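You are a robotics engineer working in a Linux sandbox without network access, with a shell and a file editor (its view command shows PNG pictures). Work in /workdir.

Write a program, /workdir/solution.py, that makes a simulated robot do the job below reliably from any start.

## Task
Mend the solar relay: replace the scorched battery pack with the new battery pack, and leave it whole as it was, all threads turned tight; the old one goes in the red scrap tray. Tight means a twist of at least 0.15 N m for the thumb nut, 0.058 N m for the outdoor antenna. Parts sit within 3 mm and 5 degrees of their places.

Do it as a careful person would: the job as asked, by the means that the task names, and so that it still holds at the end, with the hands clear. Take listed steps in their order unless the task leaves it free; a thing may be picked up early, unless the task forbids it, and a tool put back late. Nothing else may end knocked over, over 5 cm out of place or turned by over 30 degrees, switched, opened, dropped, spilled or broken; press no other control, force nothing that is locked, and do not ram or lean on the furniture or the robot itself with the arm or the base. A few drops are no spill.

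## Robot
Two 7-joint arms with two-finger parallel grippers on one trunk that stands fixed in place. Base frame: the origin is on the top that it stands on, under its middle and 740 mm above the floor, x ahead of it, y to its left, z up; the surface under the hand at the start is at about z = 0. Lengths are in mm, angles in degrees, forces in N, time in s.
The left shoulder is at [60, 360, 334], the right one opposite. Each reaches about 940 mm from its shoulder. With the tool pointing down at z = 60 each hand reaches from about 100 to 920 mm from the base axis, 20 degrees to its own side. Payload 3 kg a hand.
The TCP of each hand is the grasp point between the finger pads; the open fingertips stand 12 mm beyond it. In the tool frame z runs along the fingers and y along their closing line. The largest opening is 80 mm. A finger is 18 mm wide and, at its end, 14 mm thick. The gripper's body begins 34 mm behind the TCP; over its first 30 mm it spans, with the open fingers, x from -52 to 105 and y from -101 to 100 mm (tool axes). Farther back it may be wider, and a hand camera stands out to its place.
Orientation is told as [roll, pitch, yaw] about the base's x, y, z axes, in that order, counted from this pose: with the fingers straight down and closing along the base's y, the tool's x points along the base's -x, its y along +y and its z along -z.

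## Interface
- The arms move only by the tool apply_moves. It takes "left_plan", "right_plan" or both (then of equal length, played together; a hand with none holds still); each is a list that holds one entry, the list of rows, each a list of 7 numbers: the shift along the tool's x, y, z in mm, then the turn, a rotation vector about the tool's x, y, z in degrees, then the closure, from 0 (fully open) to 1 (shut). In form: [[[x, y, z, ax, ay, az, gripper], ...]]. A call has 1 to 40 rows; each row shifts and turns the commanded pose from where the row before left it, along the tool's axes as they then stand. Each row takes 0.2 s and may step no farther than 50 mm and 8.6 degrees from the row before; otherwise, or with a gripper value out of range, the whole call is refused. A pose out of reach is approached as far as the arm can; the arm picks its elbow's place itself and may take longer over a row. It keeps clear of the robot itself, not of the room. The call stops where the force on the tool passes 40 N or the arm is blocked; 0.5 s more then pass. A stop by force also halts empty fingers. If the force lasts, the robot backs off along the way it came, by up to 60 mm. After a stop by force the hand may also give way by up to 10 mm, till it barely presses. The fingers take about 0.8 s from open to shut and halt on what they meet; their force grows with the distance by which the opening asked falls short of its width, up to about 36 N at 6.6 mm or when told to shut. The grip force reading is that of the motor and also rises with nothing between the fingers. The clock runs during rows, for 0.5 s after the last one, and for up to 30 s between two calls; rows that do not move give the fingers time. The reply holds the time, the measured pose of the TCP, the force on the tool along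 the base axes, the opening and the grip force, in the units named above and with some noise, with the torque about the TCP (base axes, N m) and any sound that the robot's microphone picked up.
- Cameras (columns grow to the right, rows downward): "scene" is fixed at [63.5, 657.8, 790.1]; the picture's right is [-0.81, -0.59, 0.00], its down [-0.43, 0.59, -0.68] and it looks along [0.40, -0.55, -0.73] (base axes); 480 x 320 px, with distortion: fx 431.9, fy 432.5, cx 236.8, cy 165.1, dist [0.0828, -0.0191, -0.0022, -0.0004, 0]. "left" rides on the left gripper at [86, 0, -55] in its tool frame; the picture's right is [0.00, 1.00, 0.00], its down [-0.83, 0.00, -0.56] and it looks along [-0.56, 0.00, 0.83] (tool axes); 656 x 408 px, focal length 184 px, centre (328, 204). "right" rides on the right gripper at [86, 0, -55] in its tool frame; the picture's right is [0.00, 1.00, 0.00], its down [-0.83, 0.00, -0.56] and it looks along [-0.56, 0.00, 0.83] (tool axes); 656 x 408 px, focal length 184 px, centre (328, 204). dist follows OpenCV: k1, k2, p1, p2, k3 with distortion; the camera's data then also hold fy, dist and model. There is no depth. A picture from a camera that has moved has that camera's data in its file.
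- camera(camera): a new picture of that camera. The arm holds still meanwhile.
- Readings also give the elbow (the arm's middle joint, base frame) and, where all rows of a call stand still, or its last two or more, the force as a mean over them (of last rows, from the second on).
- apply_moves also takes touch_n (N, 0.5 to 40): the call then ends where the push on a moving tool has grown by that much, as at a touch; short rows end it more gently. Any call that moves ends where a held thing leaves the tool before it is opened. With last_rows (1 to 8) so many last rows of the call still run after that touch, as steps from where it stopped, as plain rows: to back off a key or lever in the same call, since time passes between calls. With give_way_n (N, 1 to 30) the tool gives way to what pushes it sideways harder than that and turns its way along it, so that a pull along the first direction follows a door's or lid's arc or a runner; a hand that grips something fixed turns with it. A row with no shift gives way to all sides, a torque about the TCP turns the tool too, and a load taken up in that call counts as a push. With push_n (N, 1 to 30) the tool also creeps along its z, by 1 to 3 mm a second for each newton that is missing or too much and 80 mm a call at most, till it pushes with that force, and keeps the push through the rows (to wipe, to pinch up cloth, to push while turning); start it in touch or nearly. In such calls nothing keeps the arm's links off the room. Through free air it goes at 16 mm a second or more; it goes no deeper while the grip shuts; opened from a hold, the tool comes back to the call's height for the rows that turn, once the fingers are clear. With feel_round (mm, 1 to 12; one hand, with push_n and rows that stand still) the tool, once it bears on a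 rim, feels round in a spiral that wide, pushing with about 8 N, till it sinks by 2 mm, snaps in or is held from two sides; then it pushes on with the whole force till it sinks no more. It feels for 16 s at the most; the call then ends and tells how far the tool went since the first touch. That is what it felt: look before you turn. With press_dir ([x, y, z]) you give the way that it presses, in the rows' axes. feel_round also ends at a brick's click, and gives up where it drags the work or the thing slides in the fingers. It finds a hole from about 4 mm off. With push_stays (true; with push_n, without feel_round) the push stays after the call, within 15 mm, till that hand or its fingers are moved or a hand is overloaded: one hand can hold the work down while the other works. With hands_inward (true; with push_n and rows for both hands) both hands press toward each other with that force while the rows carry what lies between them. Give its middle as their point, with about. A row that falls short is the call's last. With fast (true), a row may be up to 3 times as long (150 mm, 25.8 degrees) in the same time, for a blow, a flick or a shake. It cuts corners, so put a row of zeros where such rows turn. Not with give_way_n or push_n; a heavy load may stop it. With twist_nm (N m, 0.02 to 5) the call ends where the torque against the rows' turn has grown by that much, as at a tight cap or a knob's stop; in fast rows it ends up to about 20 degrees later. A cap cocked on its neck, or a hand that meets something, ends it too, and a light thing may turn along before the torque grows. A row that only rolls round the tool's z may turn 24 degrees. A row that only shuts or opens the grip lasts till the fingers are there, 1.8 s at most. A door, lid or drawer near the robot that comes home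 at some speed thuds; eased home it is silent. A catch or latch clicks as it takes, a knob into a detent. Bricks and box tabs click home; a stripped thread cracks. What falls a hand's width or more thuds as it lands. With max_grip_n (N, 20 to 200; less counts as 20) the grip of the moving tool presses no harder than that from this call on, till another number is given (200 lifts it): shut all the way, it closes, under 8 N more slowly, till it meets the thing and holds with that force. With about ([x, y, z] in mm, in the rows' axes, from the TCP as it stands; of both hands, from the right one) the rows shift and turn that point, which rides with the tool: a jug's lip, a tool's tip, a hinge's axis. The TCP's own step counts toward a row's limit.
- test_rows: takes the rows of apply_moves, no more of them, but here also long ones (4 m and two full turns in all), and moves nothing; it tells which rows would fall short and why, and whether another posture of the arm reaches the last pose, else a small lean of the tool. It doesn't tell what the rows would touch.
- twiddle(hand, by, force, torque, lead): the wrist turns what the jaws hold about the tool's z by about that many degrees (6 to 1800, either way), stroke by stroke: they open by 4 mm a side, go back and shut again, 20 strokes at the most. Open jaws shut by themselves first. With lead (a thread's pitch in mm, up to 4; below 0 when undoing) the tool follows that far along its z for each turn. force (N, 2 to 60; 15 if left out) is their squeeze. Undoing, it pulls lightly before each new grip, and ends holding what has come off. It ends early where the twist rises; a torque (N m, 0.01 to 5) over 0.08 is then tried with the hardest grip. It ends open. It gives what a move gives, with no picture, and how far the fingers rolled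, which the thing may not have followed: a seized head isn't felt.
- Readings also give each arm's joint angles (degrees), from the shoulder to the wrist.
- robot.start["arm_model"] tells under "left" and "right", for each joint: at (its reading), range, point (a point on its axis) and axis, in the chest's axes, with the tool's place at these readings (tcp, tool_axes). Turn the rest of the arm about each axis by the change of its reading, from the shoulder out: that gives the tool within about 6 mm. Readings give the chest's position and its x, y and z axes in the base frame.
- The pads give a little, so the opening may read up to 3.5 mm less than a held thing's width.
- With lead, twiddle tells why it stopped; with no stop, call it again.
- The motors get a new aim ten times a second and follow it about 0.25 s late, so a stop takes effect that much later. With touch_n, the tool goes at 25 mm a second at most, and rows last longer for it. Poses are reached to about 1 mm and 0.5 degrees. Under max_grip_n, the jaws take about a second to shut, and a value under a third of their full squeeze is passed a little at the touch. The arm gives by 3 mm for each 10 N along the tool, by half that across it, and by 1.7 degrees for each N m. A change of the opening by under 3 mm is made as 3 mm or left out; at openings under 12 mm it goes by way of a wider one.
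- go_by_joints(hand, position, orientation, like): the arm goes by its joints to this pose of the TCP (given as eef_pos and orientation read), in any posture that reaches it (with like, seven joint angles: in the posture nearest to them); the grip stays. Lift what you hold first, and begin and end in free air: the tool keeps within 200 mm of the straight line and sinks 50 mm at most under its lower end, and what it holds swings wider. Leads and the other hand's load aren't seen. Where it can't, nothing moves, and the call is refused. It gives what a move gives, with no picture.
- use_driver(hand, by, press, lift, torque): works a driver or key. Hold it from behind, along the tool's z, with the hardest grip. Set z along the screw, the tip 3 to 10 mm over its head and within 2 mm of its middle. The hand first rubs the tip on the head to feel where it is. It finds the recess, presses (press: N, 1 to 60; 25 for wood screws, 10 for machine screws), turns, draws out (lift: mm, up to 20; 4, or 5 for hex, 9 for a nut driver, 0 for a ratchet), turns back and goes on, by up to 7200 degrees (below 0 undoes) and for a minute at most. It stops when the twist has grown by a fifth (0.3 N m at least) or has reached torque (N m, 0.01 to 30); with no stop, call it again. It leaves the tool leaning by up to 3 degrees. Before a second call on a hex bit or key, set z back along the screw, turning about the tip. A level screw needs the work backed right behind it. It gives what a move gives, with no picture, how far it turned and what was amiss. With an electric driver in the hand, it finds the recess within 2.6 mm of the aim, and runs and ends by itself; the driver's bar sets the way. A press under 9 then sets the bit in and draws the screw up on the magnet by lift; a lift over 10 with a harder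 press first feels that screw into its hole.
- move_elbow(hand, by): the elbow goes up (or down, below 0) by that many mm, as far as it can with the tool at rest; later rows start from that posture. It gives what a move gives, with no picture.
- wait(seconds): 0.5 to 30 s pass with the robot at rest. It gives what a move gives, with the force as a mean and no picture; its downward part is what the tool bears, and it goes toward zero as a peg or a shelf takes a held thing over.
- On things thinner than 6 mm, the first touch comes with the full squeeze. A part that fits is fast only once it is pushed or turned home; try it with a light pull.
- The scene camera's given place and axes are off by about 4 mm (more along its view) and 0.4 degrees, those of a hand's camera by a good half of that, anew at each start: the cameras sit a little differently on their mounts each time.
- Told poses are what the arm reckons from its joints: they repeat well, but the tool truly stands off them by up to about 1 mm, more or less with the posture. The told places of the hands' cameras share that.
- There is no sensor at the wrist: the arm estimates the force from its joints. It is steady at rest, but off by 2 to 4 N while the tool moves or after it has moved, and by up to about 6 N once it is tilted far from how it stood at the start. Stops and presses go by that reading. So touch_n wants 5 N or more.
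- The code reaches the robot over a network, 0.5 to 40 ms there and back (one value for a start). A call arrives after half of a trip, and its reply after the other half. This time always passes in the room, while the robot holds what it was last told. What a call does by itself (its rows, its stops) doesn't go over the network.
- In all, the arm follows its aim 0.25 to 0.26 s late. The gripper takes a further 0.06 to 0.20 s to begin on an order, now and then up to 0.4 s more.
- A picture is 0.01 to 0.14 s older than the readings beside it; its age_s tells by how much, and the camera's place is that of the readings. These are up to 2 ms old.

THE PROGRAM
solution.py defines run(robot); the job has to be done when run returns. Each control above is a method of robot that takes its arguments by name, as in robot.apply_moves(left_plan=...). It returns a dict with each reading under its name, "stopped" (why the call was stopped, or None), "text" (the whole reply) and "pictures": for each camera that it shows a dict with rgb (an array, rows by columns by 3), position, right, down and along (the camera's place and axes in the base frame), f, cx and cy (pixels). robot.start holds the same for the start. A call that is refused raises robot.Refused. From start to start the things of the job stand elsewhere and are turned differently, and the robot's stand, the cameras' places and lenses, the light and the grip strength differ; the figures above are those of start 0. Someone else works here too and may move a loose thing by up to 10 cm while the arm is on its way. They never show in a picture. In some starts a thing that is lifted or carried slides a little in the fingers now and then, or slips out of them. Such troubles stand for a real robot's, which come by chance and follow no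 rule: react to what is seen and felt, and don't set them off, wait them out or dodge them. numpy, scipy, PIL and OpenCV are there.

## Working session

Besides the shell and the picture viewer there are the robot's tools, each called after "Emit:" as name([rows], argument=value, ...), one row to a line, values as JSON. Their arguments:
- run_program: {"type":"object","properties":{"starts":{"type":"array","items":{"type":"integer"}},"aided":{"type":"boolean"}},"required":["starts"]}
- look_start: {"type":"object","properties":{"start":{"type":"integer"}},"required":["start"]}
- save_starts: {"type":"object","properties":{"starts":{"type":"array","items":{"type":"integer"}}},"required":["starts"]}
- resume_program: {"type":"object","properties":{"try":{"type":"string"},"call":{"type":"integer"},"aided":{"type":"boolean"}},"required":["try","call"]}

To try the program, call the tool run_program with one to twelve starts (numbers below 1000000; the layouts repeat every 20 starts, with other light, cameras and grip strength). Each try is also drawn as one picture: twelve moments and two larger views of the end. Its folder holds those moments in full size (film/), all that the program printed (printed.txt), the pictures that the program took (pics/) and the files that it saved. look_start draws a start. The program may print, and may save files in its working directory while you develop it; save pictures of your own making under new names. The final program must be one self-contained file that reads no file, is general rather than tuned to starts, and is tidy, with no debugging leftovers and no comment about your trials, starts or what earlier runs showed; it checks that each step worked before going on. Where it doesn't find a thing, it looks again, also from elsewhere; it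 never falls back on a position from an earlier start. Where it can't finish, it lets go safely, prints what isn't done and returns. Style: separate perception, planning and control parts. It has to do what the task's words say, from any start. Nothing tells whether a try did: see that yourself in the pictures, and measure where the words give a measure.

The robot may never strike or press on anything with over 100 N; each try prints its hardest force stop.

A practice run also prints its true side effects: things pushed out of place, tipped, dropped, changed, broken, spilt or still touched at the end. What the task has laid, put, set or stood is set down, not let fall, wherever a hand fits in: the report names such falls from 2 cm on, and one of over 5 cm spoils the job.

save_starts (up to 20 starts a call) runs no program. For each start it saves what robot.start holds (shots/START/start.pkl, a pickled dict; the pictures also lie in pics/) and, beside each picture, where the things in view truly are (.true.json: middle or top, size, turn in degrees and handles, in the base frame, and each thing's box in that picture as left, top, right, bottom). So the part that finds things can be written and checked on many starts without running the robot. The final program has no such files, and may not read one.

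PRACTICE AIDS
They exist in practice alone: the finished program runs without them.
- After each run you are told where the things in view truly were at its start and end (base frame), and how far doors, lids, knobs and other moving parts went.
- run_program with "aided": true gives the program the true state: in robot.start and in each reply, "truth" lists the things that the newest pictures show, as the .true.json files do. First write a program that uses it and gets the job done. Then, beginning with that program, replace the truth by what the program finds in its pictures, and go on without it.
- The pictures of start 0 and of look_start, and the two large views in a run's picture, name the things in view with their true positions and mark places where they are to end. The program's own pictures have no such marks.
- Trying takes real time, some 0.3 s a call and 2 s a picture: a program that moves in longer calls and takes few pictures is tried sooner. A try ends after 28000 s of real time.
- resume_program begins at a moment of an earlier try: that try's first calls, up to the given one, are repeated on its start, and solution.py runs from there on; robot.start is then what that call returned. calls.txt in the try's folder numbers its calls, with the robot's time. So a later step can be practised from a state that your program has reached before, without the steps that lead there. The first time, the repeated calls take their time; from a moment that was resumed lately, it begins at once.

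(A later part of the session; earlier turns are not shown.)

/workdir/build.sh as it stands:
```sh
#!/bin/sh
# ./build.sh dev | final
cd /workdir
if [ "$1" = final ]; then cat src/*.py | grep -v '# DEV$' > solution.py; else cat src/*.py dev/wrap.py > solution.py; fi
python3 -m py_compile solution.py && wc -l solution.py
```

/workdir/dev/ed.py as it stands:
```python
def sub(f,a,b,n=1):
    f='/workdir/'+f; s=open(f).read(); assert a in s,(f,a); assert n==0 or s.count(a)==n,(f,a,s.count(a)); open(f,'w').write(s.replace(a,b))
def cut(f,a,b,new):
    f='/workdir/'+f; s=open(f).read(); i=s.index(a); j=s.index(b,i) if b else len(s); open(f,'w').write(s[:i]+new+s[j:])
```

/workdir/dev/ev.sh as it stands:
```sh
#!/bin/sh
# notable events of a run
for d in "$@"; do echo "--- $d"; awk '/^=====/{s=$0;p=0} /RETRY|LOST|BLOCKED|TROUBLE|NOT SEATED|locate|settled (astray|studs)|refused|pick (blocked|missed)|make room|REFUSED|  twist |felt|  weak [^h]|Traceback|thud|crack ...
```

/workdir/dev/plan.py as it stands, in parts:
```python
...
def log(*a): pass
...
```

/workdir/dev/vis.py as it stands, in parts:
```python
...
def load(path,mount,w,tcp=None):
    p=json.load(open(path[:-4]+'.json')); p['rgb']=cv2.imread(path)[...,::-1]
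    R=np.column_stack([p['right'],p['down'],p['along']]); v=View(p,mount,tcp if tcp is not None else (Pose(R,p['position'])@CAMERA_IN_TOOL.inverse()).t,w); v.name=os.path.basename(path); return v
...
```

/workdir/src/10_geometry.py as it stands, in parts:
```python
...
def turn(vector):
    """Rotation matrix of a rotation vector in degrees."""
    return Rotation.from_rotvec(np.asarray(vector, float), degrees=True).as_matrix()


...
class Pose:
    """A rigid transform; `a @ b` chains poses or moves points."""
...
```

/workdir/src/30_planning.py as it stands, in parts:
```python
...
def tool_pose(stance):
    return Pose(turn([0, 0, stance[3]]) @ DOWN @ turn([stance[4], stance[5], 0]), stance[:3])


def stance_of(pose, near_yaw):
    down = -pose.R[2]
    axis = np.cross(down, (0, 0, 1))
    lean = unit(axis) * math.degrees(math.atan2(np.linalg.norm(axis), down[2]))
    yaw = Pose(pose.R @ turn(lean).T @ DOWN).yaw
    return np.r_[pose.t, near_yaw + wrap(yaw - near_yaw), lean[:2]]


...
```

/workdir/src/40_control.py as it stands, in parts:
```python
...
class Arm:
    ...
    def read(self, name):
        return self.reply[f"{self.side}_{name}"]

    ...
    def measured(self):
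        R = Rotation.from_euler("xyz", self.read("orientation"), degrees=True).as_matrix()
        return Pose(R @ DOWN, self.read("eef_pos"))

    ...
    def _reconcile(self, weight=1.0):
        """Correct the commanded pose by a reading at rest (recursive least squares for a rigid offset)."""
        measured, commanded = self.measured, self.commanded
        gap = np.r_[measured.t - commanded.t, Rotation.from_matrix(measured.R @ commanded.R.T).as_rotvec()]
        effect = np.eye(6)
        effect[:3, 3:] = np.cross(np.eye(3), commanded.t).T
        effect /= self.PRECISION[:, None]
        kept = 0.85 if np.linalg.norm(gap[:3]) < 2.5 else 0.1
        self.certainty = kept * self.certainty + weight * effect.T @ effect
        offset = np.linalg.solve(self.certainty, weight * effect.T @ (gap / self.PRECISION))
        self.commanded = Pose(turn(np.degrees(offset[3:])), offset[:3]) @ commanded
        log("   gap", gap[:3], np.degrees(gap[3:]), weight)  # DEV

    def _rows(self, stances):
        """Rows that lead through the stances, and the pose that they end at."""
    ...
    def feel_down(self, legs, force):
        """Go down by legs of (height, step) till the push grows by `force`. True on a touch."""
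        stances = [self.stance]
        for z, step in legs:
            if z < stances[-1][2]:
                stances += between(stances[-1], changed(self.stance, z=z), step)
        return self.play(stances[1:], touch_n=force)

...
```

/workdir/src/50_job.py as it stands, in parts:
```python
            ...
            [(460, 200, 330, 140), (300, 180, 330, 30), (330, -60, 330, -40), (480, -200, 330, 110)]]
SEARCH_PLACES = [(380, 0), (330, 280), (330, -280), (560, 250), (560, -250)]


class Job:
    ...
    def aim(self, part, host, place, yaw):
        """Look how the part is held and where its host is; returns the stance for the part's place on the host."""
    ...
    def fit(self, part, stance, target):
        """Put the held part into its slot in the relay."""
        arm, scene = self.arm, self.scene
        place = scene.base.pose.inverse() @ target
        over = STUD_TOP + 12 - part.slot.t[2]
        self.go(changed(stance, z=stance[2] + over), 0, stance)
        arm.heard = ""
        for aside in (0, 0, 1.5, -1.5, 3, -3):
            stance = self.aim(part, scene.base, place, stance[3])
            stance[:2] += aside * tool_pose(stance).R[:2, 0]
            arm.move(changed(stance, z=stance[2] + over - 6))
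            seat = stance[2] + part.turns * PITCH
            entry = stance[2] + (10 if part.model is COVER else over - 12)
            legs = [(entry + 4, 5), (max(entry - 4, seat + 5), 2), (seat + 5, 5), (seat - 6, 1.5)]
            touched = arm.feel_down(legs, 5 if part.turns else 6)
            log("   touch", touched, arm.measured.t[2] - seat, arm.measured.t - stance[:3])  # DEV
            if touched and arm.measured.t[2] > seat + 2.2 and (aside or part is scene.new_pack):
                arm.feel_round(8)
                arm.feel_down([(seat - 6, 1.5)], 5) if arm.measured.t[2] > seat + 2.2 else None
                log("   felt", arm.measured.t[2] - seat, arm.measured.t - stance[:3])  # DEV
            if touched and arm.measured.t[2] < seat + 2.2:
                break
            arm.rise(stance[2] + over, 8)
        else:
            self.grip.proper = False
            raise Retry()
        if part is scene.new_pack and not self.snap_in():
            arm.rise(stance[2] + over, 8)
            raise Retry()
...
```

```bash
cd /workdir && python3 - <<'E'
exec(open('dev/ed.py').read())
f='src/40_control.py'
sub(f,'''        self.commanded = Pose(turn(np.degrees(offset[3:])), offset[:3]) @ commanded
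        log("   gap", gap[:3], np.degrees(gap[3:]), weight)  # DEV
''','''        self.commanded = Pose(turn(np.degrees(offset[3:])), offset[:3]) @ commanded
        self.stance = stance_of(self.commanded, self.stance[3])
        log("   gap", gap[:3], np.degrees(gap[3:])) if weight == 1 else None  # DEV
''')
f='src/50_job.py'
sub(f,'''        for aside in (0, 0, 1.5, -1.5, 3, -3):
            stance = self.aim(part, scene.base, place, stance[3])
            stance[:2] += aside * tool_pose(stance).R[:2, 0]
''','''        for aside in PROBES:
            stance = self.aim(part, scene.base, place, stance[3])
            stance[:2] += tool_pose(stance).R[:2, :2] @ aside
''')
sub(f,'''            touched = arm.feel_down(legs, 5 if part.turns else 6)
''','''            touched = arm.feel_down(legs, 10 if part is scene.new_pack else 5 if part.turns else 6)
''')
cut(f,'            if touched and arm.measured.t[2] > seat + 2.2 and (aside','            if touched and arm.measured.t[2] < seat + 2.2:','')
sub(f,'''SEARCH_PLACES = [(380, 0), (330, 280), (330, -280), (560, 250), (560, -250)]
''','''SEARCH_PLACES = [(380, 0), (330, 280), (330, -280), (560, 250), (560, -250)]
PROBES = [(0, 0), (0, 0), (-1.2, 0), (1.2, 0), (0, 1), (0, -1), (-2.5, 0), (2.5, 0)]
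''')
E
timeout 560 python3 dev/plan.py 2>&1 | cut -c1-200 | tail -30; ./build.sh dev
```

```text
0 right sw284 133 sw284 154 sw284 154 254 150 161 167 211 7.1s
1 right sw284 162 sw284 143 sw284 166 260 187 107 217 271 7.3s
2 right sw284 144 sw284 140 sw284 171 278 154 116 214 253 6.1s
3 right sw108 164 sw284 182 sw284 173 257 188 140 238 442 6.8s
4 right sw284 134 sw108 156 sw284 171 335 238 163 234 234 7.4s
5 right sw284 138 sw284 159 sw284 164 215 159 136 152 232 [new pack>table H c0 w37.4 lean[-0.  0.][-0.  0.] t0] 8.6s
6 right sw284 134 sw284 164 sw284 164 277 241 120 101 184 [new pack>table M c100 w37.4 lean[-0.  0.][-0.  0.] t0] 8.5s
7 left sw284 129 sw284 158 sw284 164 524 207 171 106 235 [old pack>tray M c0 w37.4 lean[-0.  0.][ -0. -14.] t14] 7.4s
8 right sw284 134 sw284 153 sw284 167 231 271 141 142 294 [new pack>table M c0 w37.4 lean[-0.  0.][-0.  0.] t0] 9.9s
9 left sw284 134 sw284 155 sw284 166 326 213 153 149 153 [new pack>table H c0 w37.4 lean[-0.  0.][-0.  0.] t0] 8.8s
10 left sw284 175 sw284 141 sw284 128 370 196 155 98 174 7.2s
11 right sw284 129 sw284 121 sw284 157 208 172 140 156 193 7.3s
12 right sw284 140 sw284 132 sw284 166 542 206 152 204 282 7.1s
13 right sw284 135 sw284 154 sw284 167 519 128 159 159 213 [old pack>tray M c0 w37.4 lean[-0.  0.][-0. 14.] t14] 5.8s
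14 left sw284 144 sw284 129 sw284 151 223 273 121 147 273 7.4s
15 right sw284 175 sw284 167 sw284 169 264 177 144 107 261 [new pack>table M c100 w37.4 lean[-0.  0.][-0.  0.] t0] 6.9s
16 left sw284 136 sw284 165 sw284 167 384 195 132 101 222 5.2s
17 right sw284 144 sw284 130 sw284 163 256 188 99 119 178 [old pack>tray M c0 w37.4 lean[-0.  0.][ -0. -24.] t24] 3.4s
18 right sw284 136 sw284 164 sw284 178 261 199 141 178 119 [old pack>tray M c0 w37.4 lean[-0.  0.][ -0. -24.] t24] 4.0s
19 right sw284 167 sw284 163 sw284 169 312 328 98 107 227 3.0s
2033 solution.py
```

Emit:
run_program(starts=[222,205,207,228,209,233,237,238,223,230,231,232], aided=true)

```text
start 222: the program ran to its end; ended at 1019 s after 590 calls; force stops 0; side effects: none; picture: runs/035_start222/film.png
truly, at the start (base frame, mm): relay base middle [278.0, 56.0, 38.0], turned -132.0 degrees; solar cover middle [278.0, 56.0, 47.0], turned -132.0 degrees; new battery pack middle [282.0, 228.0, 10.0], turned 177.0 degrees; thumb nut middle [308.0, 89.0, 75.0], turned -132.0 degrees; thumb nut middle [249.0, 24.0, 75.0], turned -132.0 degrees; outdoor antenna middle [345.0, 91.0, 115.0], turned -132.0 degrees; red scrap tray top [293.0, -167.0, 4.0], turned 145.0 degrees; leaflet middle [567.0, -148.0, 133.0], turned -77.0 degrees
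truly, at the end (base frame, mm): relay base middle [282.0, 52.0, 38.0], turned -148.0 degrees; solar cover middle [282.0, 53.0, 47.0], turned -148.0 degrees
The relay is mended.

start 205: the program ran to its end; ended at 947 s after 599 calls; force stops 0; side effects: none; picture: runs/035_start205/film.png
truly, at the start (base frame, mm): relay base middle [333.0, 184.0, 38.0], turned -135.0 degrees; solar cover middle [333.0, 184.0, 47.0], turned -135.0 degrees; new battery pack middle [520.0, 317.0, 10.0], turned 76.0 degrees; thumb nut middle [364.0, 215.0, 75.0], turned -135.0 degrees; thumb nut middle [302.0, 153.0, 75.0], turned -135.0 degrees; outdoor antenna middle [401.0, 215.0, 115.0], turned -135.0 degrees; red scrap tray top [332.0, -108.0, 4.0], turned -65.0 degrees; leaflet middle [629.0, -72.0, 133.0], turned -96.0 degrees; red scrap tray middle [332.0, -108.0, 12.0], turned -65.0 degrees
truly, at the end (base frame, mm): relay base middle [335.0, 185.0, 38.0], turned -133.0 degrees; battery clamp middle [335.0, 186.0, 38.0], turned -133.0 degrees; short sleeve middle [364.0, 217.0, 41.0], turned 167.0 degrees; solar cover middle [335.0, 185.0, 47.0], turned -133.0 degrees; new battery pack middle [335.0, 185.0, 20.0], turned -133.0 degrees; thumb nut middle [365.0, 217.0, 75.0], turned 137.0 degrees; thumb nut middle [305.0, 153.0, 75.0], turned 146.0 degrees; outdoor antenna middle [402.0, 218.0, 115.0], turned 93.0 degrees; scorched battery pack middle [331.0, -106.0, 14.0], turned -65.0 degrees; red scrap tray top [332.0, -108.0, 4.0], turned -65.0 degrees
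The relay is mended.

start 207: the program ran to its end; ended at 1074 s after 647 calls; force stops 0; side effects: none; picture: runs/035_start207/film.png
truly, at the start (base frame, mm): relay base middle [262.0, -135.0, 38.0], turned -112.0 degrees; solar cover middle [262.0, -135.0, 47.0], turned -112.0 degrees; new battery pack middle [338.0, 163.0, 10.0], turned 31.0 degrees; thumb nut middle [279.0, -94.0, 75.0], turned -112.0 degrees; thumb nut middle [246.0, -176.0, 75.0], turned -112.0 degrees; outdoor antenna middle [312.0, -80.0, 115.0], turned -112.0 degrees; red scrap tray top [227.0, -377.0, 4.0], turned -103.0 degrees; leaflet middle [559.0, -13.0, 133.0], turned -90.0 degrees; red scrap tray middle [227.0, -377.0, 12.0], turned -103.0 degrees
truly, at the end (base frame, mm): relay base middle [262.0, -133.0, 38.0], turned -119.0 degrees; solar cover middle [262.0, -134.0, 47.0], turned -119.0 degrees; thumb nut middle [283.0, -94.0, 75.0], turned 158.0 degrees; thumb nut middle [241.0, -171.0, 75.0], turned 152.0 degrees; outdoor antenna middle [319.0, -84.0, 115.0], turned 114.0 degrees; scorched battery pack middle [235.0, -353.0, 14.0], turned -133.0 degrees; red scrap tray top [227.0, -377.0, 4.0], turned -103.0 degrees
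The relay is mended.

start 228: the program ran to its end; ended at 988 s after 594 calls; force stops 0; side effects: none; picture: runs/035_start228/film.png
truly, at the start (base frame, mm): relay base middle [386.0, 166.0, 38.0], turned -85.0 degrees; solar cover middle [386.0, 166.0, 47.0], turned -85.0 degrees; new battery pack middle [303.0, 365.0, 10.0], turned 140.0 degrees; thumb nut middle [382.0, 210.0, 75.0], turned -85.0 degrees; thumb nut middle [389.0, 122.0, 75.0], turned -85.0 degrees; outdoor antenna middle [406.0, 238.0, 115.0], turned -85.0 degrees; leaflet middle [597.0, 183.0, 133.0], turned -80.0 degrees; red scrap tray middle [362.0, -110.0, 12.0], turned -106.0 degrees
truly, at the end (base frame, mm): relay base middle [385.0, 167.0, 38.0], turned -87.0 degrees; solar cover middle [385.0, 167.0, 47.0], turned -87.0 degrees; new battery pack middle [385.0, 167.0, 20.0], turned -87.0 degrees; thumb nut middle [382.0, 210.0, 75.0], turned -152.0 degrees; thumb nut middle [387.0, 123.0, 75.0], turned 172.0 degrees; outdoor antenna middle [407.0, 238.0, 115.0], turned 139.0 degrees; scorched battery pack middle [362.0, -108.0, 14.0], turned -106.0 degrees
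The relay is mended.

start 209: the program ran to its end; ended at 1033 s after 633 calls; force stops 0; side effects: none; picture: runs/035_start209/film.png
truly, at the start (base frame, mm): relay base middle [209.0, -123.0, 38.0], turned -123.0 degrees; solar cover middle [209.0, -123.0, 47.0], turned -123.0 degrees; new battery pack middle [197.0, 105.0, 10.0], turned 70.0 degrees; thumb nut middle [233.0, -86.0, 75.0], turned -123.0 degrees; thumb nut middle [185.0, -160.0, 75.0], turned -123.0 degrees; outdoor antenna middle [269.0, -78.0, 115.0], turned -123.0 degrees; red scrap tray top [378.0, -341.0, 4.0], turned -84.0 degrees; leaflet middle [588.0, 48.0, 133.0], turned -90.0 degrees; red scrap tray middle [378.0, -341.0, 12.0], turned -84.0 degrees
truly, at the end (base frame, mm): relay base middle [212.0, -123.0, 38.0], turned -130.0 degrees; solar cover middle [212.0, -124.0, 47.0], turned -130.0 degrees; thumb nut middle [240.0, -90.0, 75.0], turned 130.0 degrees; thumb nut middle [183.0, -157.0, 75.0], turned 146.0 degrees; outdoor antenna middle [277.0, -87.0, 115.0], turned 105.0 degrees; scorched battery pack middle [377.0, -324.0, 14.0], turned -83.0 degrees; red scrap tray top [378.0, -341.0, 4.0], turned -84.0 degrees
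The relay is mended.

start 233: the program ran to its end; ended at 951 s after 568 calls; force stops 0; side effects: none; picture: runs/035_start233/film.png
truly, at the start (base frame, mm): relay base middle [279.0, 93.0, 38.0], turned -136.0 degrees; solar cover middle [279.0, 93.0, 47.0], turned -136.0 degrees; new battery pack middle [290.0, 276.0, 10.0], turned 172.0 degrees; thumb nut middle [310.0, 123.0, 75.0], turned -136.0 degrees; thumb nut middle [247.0, 62.0, 75.0], turned -136.0 degrees; outdoor antenna middle [347.0, 123.0, 115.0], turned -136.0 degrees; red scrap tray top [341.0, -278.0, 4.0], turned -93.0 degrees; leaflet middle [569.0, -28.0, 133.0], turned -102.0 degrees; red scrap tray middle [341.0, -278.0, 12.0], turned -93.0 degrees
truly, at the end (base frame, mm): relay base middle [277.0, 92.0, 38.0], turned -137.0 degrees; solar cover middle [276.0, 92.0, 47.0], turned -137.0 degrees; new battery pack middle [277.0, 92.0, 20.0], turned -136.0 degrees; thumb nut middle [309.0, 122.0, 75.0], turned 157.0 degrees; outdoor antenna middle [346.0, 121.0, 115.0], turned 82.0 degrees
The relay is mended.

start 237: the program ran to its end; ended at 1135 s after 664 calls; force stops 0; side effects: none; picture: runs/035_start237/film.png
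truly, at the start (base frame, mm): relay base middle [230.0, 84.0, 38.0], turned -177.0 degrees; solar cover middle [230.0, 84.0, 47.0], turned -177.0 degrees; new battery pack middle [349.0, 268.0, 10.0], turned 113.0 degrees; thumb nut middle [274.0, 87.0, 75.0], turned -177.0 degrees; thumb nut middle [186.0, 82.0, 75.0], turned -177.0 degrees; outdoor antenna middle [301.0, 62.0, 115.0], turned -177.0 degrees; leaflet middle [612.0, 149.0, 133.0], turned -92.0 degrees
truly, at the end (base frame, mm): relay base middle [227.0, 85.0, 38.0], turned 168.0 degrees; solar cover middle [227.0, 85.0, 47.0], turned 168.0 degrees; thumb nut middle [270.0, 76.0, 75.0], turned 81.0 degrees; thumb nut middle [184.0, 95.0, 75.0], turned 128.0 degrees; outdoor antenna middle [290.0, 45.0, 115.0], turned 47.0 degrees
The relay is mended.

start 238: the program ran to its end; ended at 1026 s after 649 calls; force stops 0; side effects: none; picture: runs/035_start238/film.png
truly, at the start (base frame, mm): relay base middle [256.0, 120.0, 38.0], turned -137.0 degrees; solar cover middle [256.0, 120.0, 47.0], turned -137.0 degrees; new battery pack middle [419.0, 260.0, 10.0], turned -118.0 degrees; thumb nut middle [288.0, 150.0, 75.0], turned -137.0 degrees; thumb nut middle [224.0, 90.0, 75.0], turned -137.0 degrees; outdoor antenna middle [325.0, 149.0, 115.0], turned -137.0 degrees; red scrap tray top [291.0, -341.0, 4.0], turned -60.0 degrees; leaflet middle [553.0, -23.0, 133.0], turned -102.0 degrees
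truly, at the end (base frame, mm): relay base middle [264.0, 116.0, 38.0], turned -138.0 degrees; solar cover middle [264.0, 116.0, 47.0], turned -138.0 degrees; new battery pack middle [264.0, 116.0, 20.0], turned -138.0 degrees; thumb nut middle [297.0, 145.0, 75.0], turned -128.0 degrees; thumb nut middle [231.0, 86.0, 75.0], turned 124.0 degrees; outdoor antenna middle [334.0, 143.0, 115.0], turned 80.0 degrees; scorched battery pack middle [300.0, -358.0, 14.0], turned -30.0 degrees; red scrap tray top [291.0, -342.0, 4.0], turned -60.0 degrees
The relay is mended.

start 223: the program ran to its end; ended at 1011 s after 658 calls; force stops 0; side effects: none; picture: runs/035_start223/film.png
truly, at the start (base frame, mm): relay base middle [186.0, 128.0, 38.0], turned -72.0 degrees; solar cover middle [186.0, 128.0, 47.0], turned -72.0 degrees; new battery pack middle [329.0, 118.0, 10.0], turned -13.0 degrees; thumb nut middle [172.0, 170.0, 75.0], turned -72.0 degrees; thumb nut middle [199.0, 86.0, 75.0], turned -72.0 degrees; outdoor antenna middle [189.0, 202.0, 115.0], turned -72.0 degrees; red scrap tray top [320.0, -94.0, 4.0], turned -58.0 degrees; leaflet middle [576.0, 55.0, 133.0], turned -91.0 degrees; red scrap tray middle [320.0, -94.0, 12.0], turned -58.0 degrees
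truly, at the end (base frame, mm): relay base middle [186.0, 132.0, 38.0], turned -73.0 degrees; solar cover middle [187.0, 133.0, 47.0], turned -73.0 degrees; new battery pack middle [186.0, 132.0, 20.0], turned -73.0 degrees; thumb nut middle [173.0, 174.0, 75.0], turned -148.0 degrees; thumb nut middle [199.0, 90.0, 75.0], turned -139.0 degrees; scorched battery pack middle [318.0, -91.0, 14.0], turned -58.0 degrees; red scrap tray top [320.0, -94.0, 4.0], turned -58.0 degrees
The relay is mended.

start 230: the program ran to its end; ended at 964 s after 598 calls; force stops 0; side effects: none; picture: runs/035_start230/film.png
truly, at the start (base frame, mm): relay base middle [390.0, -62.0, 38.0], turned -175.0 degrees; solar cover middle [390.0, -62.0, 47.0], turned -175.0 degrees; new battery pack middle [344.0, 131.0, 10.0], turned -9.0 degrees; thumb nut middle [434.0, -59.0, 75.0], turned -175.0 degrees; thumb nut middle [346.0, -66.0, 75.0], turned -175.0 degrees; outdoor antenna middle [462.0, -83.0, 115.0], turned -175.0 degrees; red scrap tray top [408.0, -223.0, 4.0], turned -117.0 degrees; leaflet middle [649.0, 16.0, 133.0], turned -81.0 degrees; red scrap tray middle [408.0, -223.0, 12.0], turned -117.0 degrees
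truly, at the end (base frame, mm): relay base middle [388.0, -62.0, 38.0], turned 179.0 degrees; solar cover middle [387.0, -63.0, 47.0], turned 179.0 degrees; thumb nut middle [432.0, -63.0, 75.0], turned 99.0 degrees; thumb nut middle [344.0, -61.0, 75.0], turned 103.0 degrees; outdoor antenna middle [457.0, -90.0, 115.0], turned 19.0 degrees; scorched battery pack middle [407.0, -226.0, 14.0], turned -117.0 degrees; red scrap tray top [408.0, -223.0, 4.0], turned -117.0 degrees
The relay is mended.

start 231: the program ran to its end; ended at 943 s after 580 calls; force stops 0; side effects: none; picture: runs/035_start231/film.png
truly, at the start (base frame, mm): relay base middle [349.0, 88.0, 38.0], turned -99.0 degrees; solar cover middle [349.0, 88.0, 47.0], turned -99.0 degrees; new battery pack middle [430.0, 301.0, 10.0], turned 17.0 degrees; thumb nut middle [356.0, 132.0, 75.0], turned -99.0 degrees; thumb nut middle [342.0, 45.0, 75.0], turned -99.0 degrees; outdoor antenna middle [386.0, 153.0, 115.0], turned -99.0 degrees; red scrap tray top [408.0, -233.0, 4.0], turned -79.0 degrees; leaflet middle [663.0, 69.0, 133.0], turned -90.0 degrees; red scrap tray middle [408.0, -233.0, 12.0], turned -79.0 degrees
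truly, at the end (base frame, mm): relay base middle [349.0, 88.0, 38.0], turned -99.0 degrees; solar cover middle [349.0, 88.0, 47.0], turned -98.0 degrees; new battery pack middle [349.0, 88.0, 20.0], turned -99.0 degrees; thumb nut middle [356.0, 131.0, 75.0], turned -179.0 degrees; thumb nut middle [343.0, 44.0, 75.0], turned 176.0 degrees; outdoor antenna middle [386.0, 153.0, 115.0], turned 117.0 degrees; scorched battery pack middle [408.0, -229.0, 14.0], turned -79.0 degrees; red scrap tray top [408.0, -233.0, 4.0], turned -79.0 degrees
The relay is mended.

start 232: the program ran to its end; ended at 1110 s after 629 calls; force stops 0; side effects: none; picture: runs/035_start232/film.png
truly, at the start (base frame, mm): relay base middle [280.0, 54.0, 38.0], turned -122.0 degrees; solar cover middle [280.0, 54.0, 47.0], turned -122.0 degrees; new battery pack middle [361.0, 225.0, 10.0], turned 145.0 degrees; thumb nut middle [304.0, 91.0, 75.0], turned -122.0 degrees; thumb nut middle [257.0, 17.0, 75.0], turned -122.0 degrees; outdoor antenna middle [339.0, 99.0, 115.0], turned -122.0 degrees; red scrap tray top [445.0, -263.0, 4.0], turned -105.0 degrees; leaflet middle [549.0, 72.0, 133.0], turned -95.0 degrees; red scrap tray middle [445.0, -263.0, 12.0], turned -105.0 degrees
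truly, at the end (base frame, mm): relay base middle [289.0, 45.0, 38.0], turned -139.0 degrees; solar cover middle [289.0, 45.0, 47.0], turned -139.0 degrees; thumb nut middle [322.0, 74.0, 75.0], turned 123.0 degrees; thumb nut middle [255.0, 16.0, 75.0], turned 139.0 degrees; outdoor antenna middle [359.0, 71.0, 115.0], turned 51.0 degrees; scorched battery pack middle [446.0, -260.0, 14.0], turned -105.0 degrees; red scrap tray top [445.0, -264.0, 4.0], turned -105.0 degrees
The relay is mended.
```

```bash
cd /workdir && N=14 dev/ev.sh runs/035_* | cut -c1-150; grep -h keys runs/035_start222/log.txt | head -1
```

```text
--- runs/035_start205
===== 3 thumb nut table call 112 t 179
  weak thumb nut 0.5
===== 13 sleeve relay call 345 t 508
  weak sleeve 0.0
RETRY sleeve
  weak sleeve 0.02
===== 16 thumb nut relay call 394 t 567
   twist thumb nut 225.0 0.13 0.05
   twist thumb nut 2.0 0.28 0.15
===== 17 thumb nut relay call 467 t 705
RETRY thumb nut
   twist thumb nut 235.0 0.1 0.12
   twist thumb nut 1.0 0.01 0.1
===== 18 antenna relay call 545 t 849
--- runs/035_start207
===== 2 thumb nut table call 67 t 112
  weak thumb nut 0.47
===== 4 cover table call 173 t 295
   way refused
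RETRY cover
   way refused
RETRY cover
===== 9 old pack tray call 258 t 401
  weak tray 0.4
  weak old pack 0.17
   way refused
  locate old pack 0.22 [69.8, -518.1, 33.8] 90.0 free 0.01 89.16
   locate old pack q 0.38 e 0.61 n 57 moved [3.0, 13.9, 41.6] -13.4 tilt 157.3 ERR [2.5, 17.7, 12.4] -133.9 tilt 17
  settled astray [225.3, -341.2, 45.6] 157.28
--- runs/035_start209
===== 4 cover table call 172 t 288
LOST cover
  weak relay 0.02
  locate cover 0.86 [209.2, -122.6, 9.8] 0.13 free 0.86 0.13
   locate cover q 0.86 e 0.91 n 563 moved [0.5, 0.1, -77.6] -0.2 tilt 0.1 ERR [0.2, -0.5, 0.3] -0.5 tilt 0
  settled studs [209.2, -122.6, 9.8] 0.13
  locate cover 0.8 [208.9, -122.6, 10.1] 0.26 free 0.8 0.26
   locate cover q 0.8 e 0.86 n 514 moved [-0.3, 0.0, 0.4] -0.1 tilt 0.3 ERR [-0.1, -0.4, 0.6] -0.4 tilt 0
  settled studs [208.9, -122.6, 10.1] 0.26
===== 16 thumb nut relay call 424 t 612
   twist thumb nut 240.0 0.21 0.13
   twist thumb nut 1.0 0.25 0.21
===== 17 thumb nut relay call 492 t 751
   twist thumb nut 235.0 0.03 0.02
--- runs/035_start222
===== 16 thumb nut relay call 379 t 553
   twist thumb nut 209.0 0.19 0.16
   twist thumb nut 29.0 0.33 0.28
===== 17 thumb nut relay call 447 t 704
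   twist thumb nut 245.0 0.39 0.19
   twist thumb nut 251.0 0.25 0.12
   twist thumb nut 2.0 0.41 0.21
===== 18 antenna relay call 527 t 898
   twist antenna 210.0 0.21 0.04
   twist antenna 2.0 0.24 0.04
--- runs/035_start223
===== 2 thumb nut table call 89 t 114
  weak thumb nut 0.49
===== 3 thumb nut table call 142 t 205
  weak thumb nut 0.45
===== 5 board table call 211 t 318
   way refused
RETRY board
   way refused
RETRY board
===== 12 sleeve relay call 335 t 470
LOST sleeve
  locate sleeve 0.84 [336.6, 79.6, 0.0] 0.0 free 0.88 1.24
   locate sleeve q 0.84 e 0.88 n 109 moved [23.4, -39.6, -32.7] 2.8 tilt 0.0 ERR [0.6, 0.6, 0.0] - tilt 0
  locate sleeve 0.87 [336.4, 79.6, -0.0] 0.0 free 0.86 1.7
--- runs/035_start228
===== 13 sleeve relay call 326 t 489
RETRY sleeve
===== 16 thumb nut relay call 390 t 567
   twist thumb nut 224.0 0.09 0.13
   twist thumb nut 2.0 0.16 0.14
===== 17 thumb nut relay call 463 t 714
   twist thumb nut 235.0 0.1 0.1
   twist thumb nut 87.0 0.19 0.28
===== 18 antenna relay call 531 t 866
   twist antenna 225.0 0.13 0.06
   twist antenna 2.0 0.13 0.06
--- runs/035_start230
===== 16 thumb nut relay call 374 t 545
   twist thumb nut 234.0 0.03 0.2
   twist thumb nut 0.0 -0.02 0.13
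===== 17 thumb nut relay call 452 t 694
   twist thumb nut 218.0 -0.09 0.14
   twist thumb nut 2.0 -0.16 0.09
===== 18 antenna relay call 530 t 840
   twist antenna 209.0 -0.21 0.07
   twist antenna 1.0 -0.04 0.1
--- runs/035_start231
===== 16 thumb nut relay call 376 t 537
  weak thumb nut 0.49
   twist thumb nut 235.0 0.09 0.12
   twist thumb nut 21.0 0.02 0.1
===== 17 thumb nut relay call 444 t 673
   twist thumb nut 235.0 0.08 0.03
   twist thumb nut 23.0 0.34 0.17
===== 18 antenna relay call 517 t 822
   twist antenna 225.0 0.26 0.06
   twist antenna 1.0 0.12 0.06
--- runs/035_start232
===== 2 thumb nut table call 61 t 90
  weak thumb nut 0.44
===== 4 cover table call 168 t 275
   way refused
RETRY cover
===== 16 thumb nut relay call 385 t 569
   twist thumb nut 235.0 0.09 0.13
   twist thumb nut 61.0 0.17 0.14
   twist thumb nut 2.0 0.22 0.2
===== 17 thumb nut relay call 462 t 735
   twist thumb nut 219.0 0.14 0.12
   twist thumb nut 158.0 0.14 0.13
   twist thumb nut 194.0 0.13 0.09
   twist thumb nut 71.0 0.03 0.1
--- runs/035_start233
===== 16 thumb nut relay call 355 t 519
   twist thumb nut 209.0 0.38 0.13
   twist thumb nut 12.0 0.28 0.15
===== 17 thumb nut relay call 428 t 660
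   twist thumb nut 312.0 0.27 0.17
   twist thumb nut 81.0 0.21 0.04
   twist thumb nut 2.0 0.34 0.27
===== 18 antenna relay call 505 t 828
   twist antenna 231.0 0.24 0.04
   twist antenna 2.0 0.12 0.07
--- runs/035_start237
===== 2 thumb nut table call 59 t 88
  weak thumb nut 0.48
===== 3 thumb nut table call 112 t 184
  weak thumb nut 0.47
===== 9 old pack tray call 246 t 375
  weak tray 0.4
  weak old pack 0.24
  locate old pack 0.3 [384.0, -317.4, 18.6] 90.0 free 0.35 79.92
   locate old pack q 0.7 e 0.81 n 370 moved [-0.7, 0.8, 10.5] -9.0 tilt 16.9 ERR [-0.3, -0.1, 0.1] 0.4 tilt 18
  settled astray [301.0, -301.0, 14.5] 16.9
  locate old pack 0.12 [302.4, -298.4, 24.0] 180.0 free 0.45 164.23
   locate old pack q 0.63 e 0.71 n 345 moved [0.3, 1.1, 0.6] 21.3 tilt 17.7 ERR [0.1, 0.8, 0.6] -0.6 tilt 18
  settled astray [301.4, -299.8, 15.1] 17.68
RETRY old pack
--- runs/035_start238
===== 9 old pack tray call 248 t 374
  weak tray 0.47
  weak old pack 0.36
===== 13 sleeve relay call 320 t 482
  weak sleeve 0.0
RETRY sleeve
== make room antenna
  weak sleeve 0.0
RETRY sleeve
===== 16 thumb nut relay call 426 t 612
   twist thumb nut 235.0 0.09 0.06
   twist thumb nut 2.0 0.19 0.16
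===== 17 thumb nut relay call 504 t 756
  weak thumb nut 0.41
   keys ['stopped', 'text', 'clock', 'chest position', 'chest axes', 'fingers rolled', 'strokes', 'truth', 'pictures']
```

View /workdir/runs/035_start232/film.png

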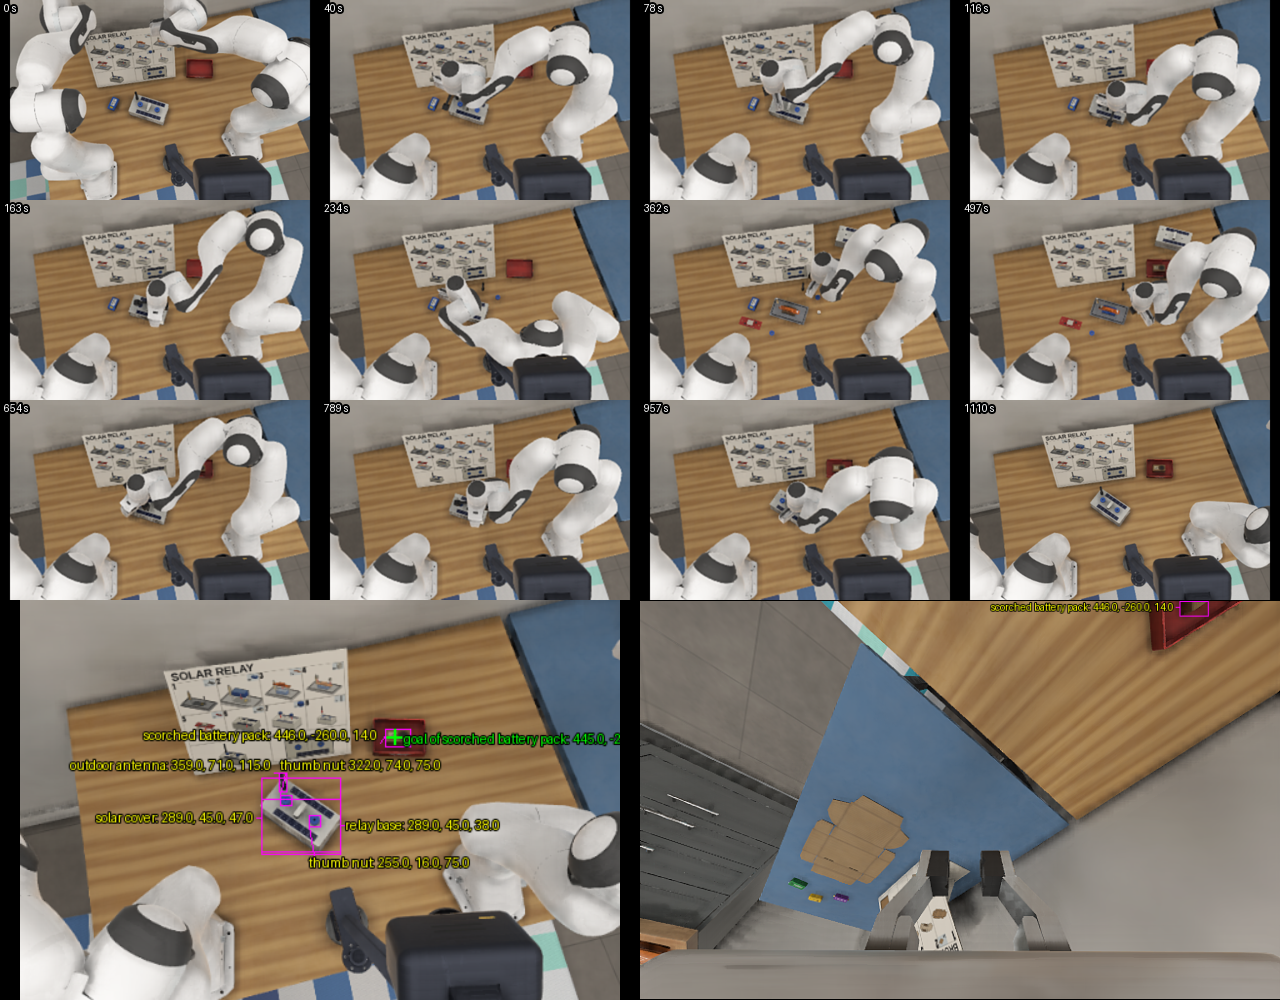

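```bash
cd /workdir && awk '/===== 17/{f=1} /===== 18/{f=0} f' runs/035_start232/log.txt | grep -v -E "gap|keys|test|pic " | tail -42 | cut -c1-330 | sed 's/the right tool//; s/follow cover//' 
```

```text
#521 ap r 854.2 259.1 14.0 81.7 | 0.0 0.1 85.6 F -0.8 -0.7 1.0 T -0.05 w 32.0 J -9 -27
#522 ap r 855.0 258.9 14.1 81.5 | 0.0 0.2 107.3 F 2.3 -1.3 0.0 T -0.02 w 32.0 J -5 -47
#523 tw r 891.0 257.9 14.3 81.2 | 0.0 0.0 -14.0 F -2.64 -4.0 2.04 T -0.01 w 38.2 J -21 66 by=700 force=15 torqu=0.2 lead=1.0 fingers rolled: 158.0 strokes: 6 stopped: the twist at the wrist rose to the torque asked for
#524 ap r 892.1 257.9 14.3 81.2 | 0.0 0.0 -13.9 F -2.7 -4.06 2.51 T 0.02 w 24.2 J -21 66
#525 ap r 893.4 257.1 14.5 80.9 | 0.0 0.0 -21.5 F -1.9 -1.7 2.5 T 0.22 w 24.6 J -22 74
#526 ap r 894.2 257.1 14.5 80.9 | 0.0 0.0 -21.6 F -2.69 -1.57 3.15 T 0.14 w 24.6 J -22 74
#527 ap r 895.6 258.1 14.4 81.1 | 0.0 0.0 -21.6 F -2.67 -1.33 2.39 T 0.01 w 32.4 J -22 74
   twist thumb nut 158.0 0.14 0.13
#528 ap r 896.3 258.1 14.4 81.1 | 0.0 0.0 -21.6 F -2.26 -1.31 2.33 T 0.0 w 32.4 J -22 74
    q 0.65 e 0.74 n 186 moved [1.6, -1.9, 0.0] -3.5 tilt 0.0 ERR [1.0, -0.4, 0.5] 0.6 tilt 0
#530 ap r 897.3 258.1 14.4 81.1 | 0.0 0.0 -21.6 F -2.3 -1.4 2.3 T 0.01 w 32.4 J -22 74
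#531 ap r 899.0 258.3 13.6 81.6 | -0.1 0.1 107.4 F 0.2 -2.9 1.3 T 0.04 w 32.4 J -1 -46
#532 tw r 927.9 255.0 17.5 82.2 | 0.0 0.0 93.4 F -1.07 -1.48 1.25 T -0.01 w 38.2 J -10 -35 by=700 force=15 torqu=0.2 lead=1.0 fingers rolled: 194.0 strokes: 4 stopped: the twist at the wrist rose to the torque asked for
#533 ap r 928.8 255.0 17.5 82.2 | 0.0 0.0 93.5 F -1.08 -1.42 1.36 T -0.03 w 24.2 J -10 -35
#534 ap r 930.1 254.9 17.6 82.2 | 0.0 0.0 86.1 F 0.3 -1.6 0.3 T 0.28 w 24.6 J -11 -28
#535 ap r 930.9 254.9 17.6 82.2 | 0.0 0.0 85.9 F -0.54 -2.95 0.59 T 0.13 w 24.6 J -11 -28
#536 ap r 931.8 255.0 17.6 82.1 | 0.0 0.0 85.7 F -0.59 -2.98 0.31 T 0.04 w 32.4 J -11 -28
   twist thumb nut 194.0 0.13 0.09
#537 ap r 932.5 255.0 17.6 82.1 | 0.0 0.0 85.7 F -0.89 -2.99 0.24 T 0.05 w 32.4 J -11 -28
    q 0.75 e 0.83 n 114 moved [3.3, -1.4, -0.0] -10.6 tilt 0.0 ERR [0.3, 0.2, 0.5] -0.0 tilt 0
#539 ap r 933.5 255.3 17.6 81.5 | 0.0 0.0 85.7 F -0.7 -3.7 0.4 T 0.0 w 32.4 J -10 -28
#540 ap r 934.3 255.2 17.5 81.3 | 0.0 0.0 108.0 F -1.1 -2.0 1.5 T -0.05 w 32.4 J -6 -48
#541 tw r 957.3 255.7 17.8 80.8 | 0.0 -0.1 28.3 F -0.68 -3.62 -0.2 T 0.06 w 38.6 J -15 27 by=700 force=15 torqu=0.2 lead=1.0 fingers rolled: 71.0 strokes: 4 stopped: the twist at the wrist rose to the torque asked for
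#542 ap r 958.3 255.7 17.8 80.8 | 0.0 -0.2 28.3 F -0.86 -3.72 -0.02 T 0.11 w 24.2 J -15 27
#543 ap r 959.6 255.6 17.7 80.8 | 0.0 -0.2 21.0 F -0.5 -4.2 1.1 T 0.11 w 24.6 J -16 34
#544 ap r 960.3 255.6 17.7 80.8 | 0.0 -0.2 20.9 F -0.73 -3.85 0.84 T 0.03 w 24.6 J -16 34
#545 ap r 961.2 255.7 17.8 80.8 | 0.0 -0.2 20.6 F -0.85 -3.47 0.63 T -0.07 w 32.4 J -16 35
   twist thumb nut 71.0 0.03 0.1
#546 ap r 962.0 255.6 17.7 80.8 | 0.0 -0.2 20.6 F -0.87 -3.26 0.78 T -0.07 w 32.4 J -16 35
    q 0.72 e 0.83 n 106 moved [1.3, -0.9, 0.0] -1.3 tilt 0.0 ERR [0.6, 0.3, 0.5] -0.4 tilt 0
#548 ap r 963.0 255.5 17.4 81.7 | 0.0 -0.2 20.6 F -1.0 -3.1 1.1 T -0.14 w 32.4 J -17 35
#549 ap r 964.4 255.3 17.5 81.2 | -0.1 0.0 108.3 F -0.3 -3.0 0.7 T -0.01 w 32.4 J 0 -46
#550 tw r 976.2 254.8 17.7 80.8 | 0.0 -0.1 95.0 F 0.06 -3.97 2.83 T 0.03 w 39.0 J -1 -33 by=700 force=15 torqu=0.2 lead=1.0 fingers rolled: 2.0 strokes: 2 stopped: the twist at the wrist rose to the torque asked for
#551 ap r 977.1 254.8 17.6 80.8 | -0.1 -0.1 95.1 F -0.06 -4.11 3.15 T -0.02 w 24.2 J -2 -33
#552 ap r 978.5 254.3 17.5 80.8 | 0.0 -0.2 87.8 F 1.0 0.4 3.0 T 0.29 w 24.2 J -2 -26
#553 ap r 979.2 254.3 17.4 80.8 | 0.0 -0.2 87.6 F 0.61 0.6 3.33 T 0.16 w 24.2 J -2 -26
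#554 ap r 980.6 254.3 17.4 80.7 | 0.0 -0.2 87.1 F 0.29 -1.12 2.83 T -0.06 w 32.4 J -2 -26
   twist thumb nut 2.0 0.16 0.22
#555 ap r 981.3 254.3 17.4 80.7 | 0.0 -0.2 87.1 F 0.5 -1.58 2.72 T -0.07 w 32.4 J -2 -26
#556 ap r 982.6 254.7 17.0 108.0 | 0.0 -0.2 87.1 F 0.6 -3.4 -1.2 T -0.11 w 32.4 J -3 -25
    q 0.81 e 0.88 n 195 moved [-0.9, -1.9, -0.0] -1.5 tilt 0.0 ERR [-0.3, 0.3, 0.5] 0.1 tilt 0
   seated thumb nut q 0.78 e 0.95 n 37 moved [-0.3, 1.2, -0.9] 0.8 tilt 0.6 ERR [0.4, 0.5, -0.9] - tilt 0
```

```bash
cd /workdir && for d in runs/035_*; do echo "$d: $(awk '/^=====/{if(s)printf "%s:%d ",s,a; s=$2;a=0} /follow (cover|relay)/{ if (match($0,/\] -?[0-9.]+ tilt/)) {x=substr($0,RSTART+2,RLENGTH-7); a+=x}} END{printf "%s:%d",s,a}' $d/log.txt | tr ' ' '\n' | grep -v ':-\?0$' | tr '\n' ' ')"; done
```

```text
runs/035_start205: 16:1 
runs/035_start207: 16:-4 17:-1 
runs/035_start209: 16:-2 17:-2 18:-1 
runs/035_start222: 3:1 16:-2 17:-17 
runs/035_start223: 18:-1 
runs/035_start228: 17:-1 
runs/035_start230: 16:-4 17:-1 
runs/035_start231: 
runs/035_start232: 3:1 16:-2 17:-16 
runs/035_start233: 3:1 16:1 17:-5 
runs/035_start237: 3:1 16:-15 
runs/035_start238: 3:1 16:-1 17:-2 
```

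```bash
cd /workdir && cat > dev/thr.py <<'E'
import sys,pickle,re,numpy as np
def wrap(a): return (a+180)%360-180
for d in sys.argv[1:]:
    P=pickle.load(open(d+'/pics.pkl','rb')); L=open(d+'/log.txt').read().split('\n'); step=0; out=[]
    for l in L:
        if l.startswith('====='):
            step=int(l.split()[1])
            if step>=16: out.append(f'\n   S{step}')
        if step<16: continue
        m=re.match(r'#\d+ pic (\d+)',l)
        if m:
            p=P[int(m[1])]; T=p['truth'] or []
            c=[t for t in T if 'solar cover' in t['name']]
            n=[t for t in T if ('antenna' if step==18 else 'thumb nut') in t['name'] and np.linalg.norm(np.array(t['centre'][:2])-p['pos'][:2])<12]
            if c and n and p['pos'][2]<(170 if step==18 else 112) and n[0]['centre'][2]>70: out.append(f"[{wrap(n[0]['yaw']-c[0]['yaw']):.0f} z{n[0]['centre'][2]:.1f} b{c[0]['yaw']:.0f}]")
        if l.startswith('   twist'): out.append('tw'+'/'.join(l.split()[-3:]))
    print(d,' '.join(out))
E
python3 dev/thr.py runs/035_start238 runs/035_start237 runs/035_start222 runs/035_start233 runs/035_start228 runs/035_start231 runs/035_start223; python3 - <<'E'
import pickle
P=pickle.load(open('/workdir/runs/035_start238/pics.pkl','rb'))
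print([t for t in P[3]['truth'] if 'nut' in t['name'] or 'ant' in t['name']])
E
```

```text
runs/035_start238 
   S16 [43 z96.0 b-135] [-36 z81.0 b-135] [-55 z79.0 b-135] [28 z76.0 b-136] [-102 z75.0 b-136] tw235.0/0.09/0.06 [17 z75.0 b-136] tw2.0/0.19/0.16 [9 z75.0 b-136] 
   S17 [-62 z96.0 b-136] [-141 z81.0 b-136] [97 z77.0 b-137] [152 z75.0 b-137] tw209.0/-0.01/0.08 [-94 z75.0 b-136] tw1.0/0.11/0.13 [-98 z75.0 b-139] 
   S18 [-121 z136.0 b-139] [158 z118.0 b-138] [92 z115.0 b-138] tw216.0/0.13/0.05 [-136 z115.0 b-138] tw2.0/0.0/0.06
runs/035_start237 
   S16 [-48 z96.0 b-176] [-128 z81.0 b-176] [17 z79.0 b-176] [167 z75.0 b-176] tw235.0/0.07/0.14 [-76 z75.0 b-176] tw363.0/0.17/0.19 [-84 z75.0 b172] tw1.0/0.13/0.1 [-87 z75.0 b169] 
   S17 [-2 z96.0 b169] [-82 z81.0 b169] [61 z77.0 b169] [-149 z75.0 b169] tw210.0/0.16/0.12 [-35 z75.0 b169] tw2.0/0.2/0.17 [-40 z75.0 b168] 
   S18 [-98 z136.0 b168] [-178 z118.0 b168] [88 z116.0 b168] [117 z115.0 b168] tw228.0/0.1/0.03 [-114 z115.0 b168] tw2.0/0.03/0.06
runs/035_start222 
   S16 [-45 z96.0 b-130] [-125 z81.0 b-130] [166 z75.0 b-130] tw209.0/0.19/0.16 [-76 z75.0 b-130] tw29.0/0.33/0.28 [-82 z75.0 b-132] 
   S17 [-33 z96.0 b-132] [-116 z81.0 b-132] [-121 z76.0 b-133] [-178 z75.0 b-133] tw245.0/0.39/0.19 [-68 z75.0 b-133] tw251.0/0.25/0.12 [-74 z75.0 b-146] tw2.0/0.41/0.21 [-76 z75.0 b-148] 
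   S18 [-96 z136.0 b-148] [-175 z118.0 b-148] [121 z115.0 b-148] tw210.0/0.21/0.04 [-112 z115.0 b-148] tw2.0/0.24/0.04
runs/035_start233 
   S16 [-32 z96.0 b-133] [-112 z81.0 b-133] [64 z80.0 b-133] [-180 z75.0 b-132] tw209.0/0.38/0.13 [-59 z75.0 b-130] tw12.0/0.28/0.15 [-66 z75.0 b-131] 
   S17 [-46 z96.0 b-131] [-126 z81.0 b-131] [167 z76.0 b-132] tw312.0/0.27/0.17 [-154 z75.0 b-132] tw81.0/0.21/0.04 [-160 z75.0 b-135] tw2.0/0.34/0.27 [-164 z75.0 b-137] 
   S18 [-118 z136.0 b-137] [162 z118.0 b-137] [95 z115.0 b-137] tw231.0/0.24/0.04 [-135 z115.0 b-137] tw2.0/0.12/0.07
runs/035_start228 
   S16 [-32 z96.0 b-85] [-111 z81.0 b-85] [67 z80.0 b-85] [-177 z75.0 b-85] tw224.0/0.09/0.13 [-59 z75.0 b-85] tw2.0/0.16/0.14 [-66 z75.0 b-85] 
   S17 [-64 z96.0 b-85] [-144 z81.0 b-85] [151 z75.0 b-85] tw235.0/0.1/0.1 [-94 z75.0 b-86] tw87.0/0.19/0.28 [-101 z75.0 b-87] 
   S18 [-111 z136.0 b-87] [169 z118.0 b-87] [106 z115.0 b-87] tw225.0/0.13/0.06 [-132 z115.0 b-87] tw2.0/0.13/0.06
runs/035_start231 
   S16 [-47 z96.0 b-98] [-127 z81.0 b-98] [169 z75.0 b-99] tw235.0/0.09/0.12 [-74 z75.0 b-99] tw21.0/0.02/0.1 [-80 z75.0 b-99] 
   S17 [-49 z96.0 b-99] [-129 z81.0 b-99] [122 z77.0 b-99] [168 z75.0 b-99] tw235.0/0.08/0.03 [-80 z75.0 b-99] tw23.0/0.34/0.17 [-86 z75.0 b-99] 
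   S18 [-123 z136.0 b-99] [159 z118.0 b-99] [94 z115.0 b-99] tw225.0/0.26/0.06 [-142 z115.0 b-98] tw1.0/0.12/0.06
runs/035_start223 
   S16 [-31 z96.0 b-71] [-110 z81.0 b-72] [-177 z76.0 b-72] tw225.0/0.29/0.21 [-75 z75.0 b-72] 
   S17 [-34 z95.0 b-72] [-112 z81.0 b-72] [81 z77.0 b-72] [-179 z75.0 b-72] tw241.0/0.26/0.13 [-58 z75.0 b-72] tw22.0/0.23/0.15 [-66 z75.0 b-72] 
   S18 [-103 z136.0 b-72] [178 z118.0 b-72] [113 z115.0 b-73] tw231.0/0.08/0.06 [-123 z115.0 b-73] tw2.0/0.05/0.03
[{'name': 'thumb nut', 'centre': [288.0, 150.0, 75.0], 'size': [25.0, 25.0, 16.0], 'yaw': -137.0, 'tilt': 0, 'foot_top_z': [67.0, 83.0]}, {'name': 'thumb nut', 'centre': [224.0, 90.0, 75.0], 'size': [25.0, 25.0, 16.0], 'yaw': -137.0, 'tilt': 0, 'foot_top_z': [67.0, 83.0]}, {'name': 'outdoor antenna', 'centre': [325.0, 149.0, 115.0], 'size': [15.0, 15.0, 96.0], 'yaw': -137.0, 'tilt': 0, 'foot_top_z': [67.0, 163.0]}]
```

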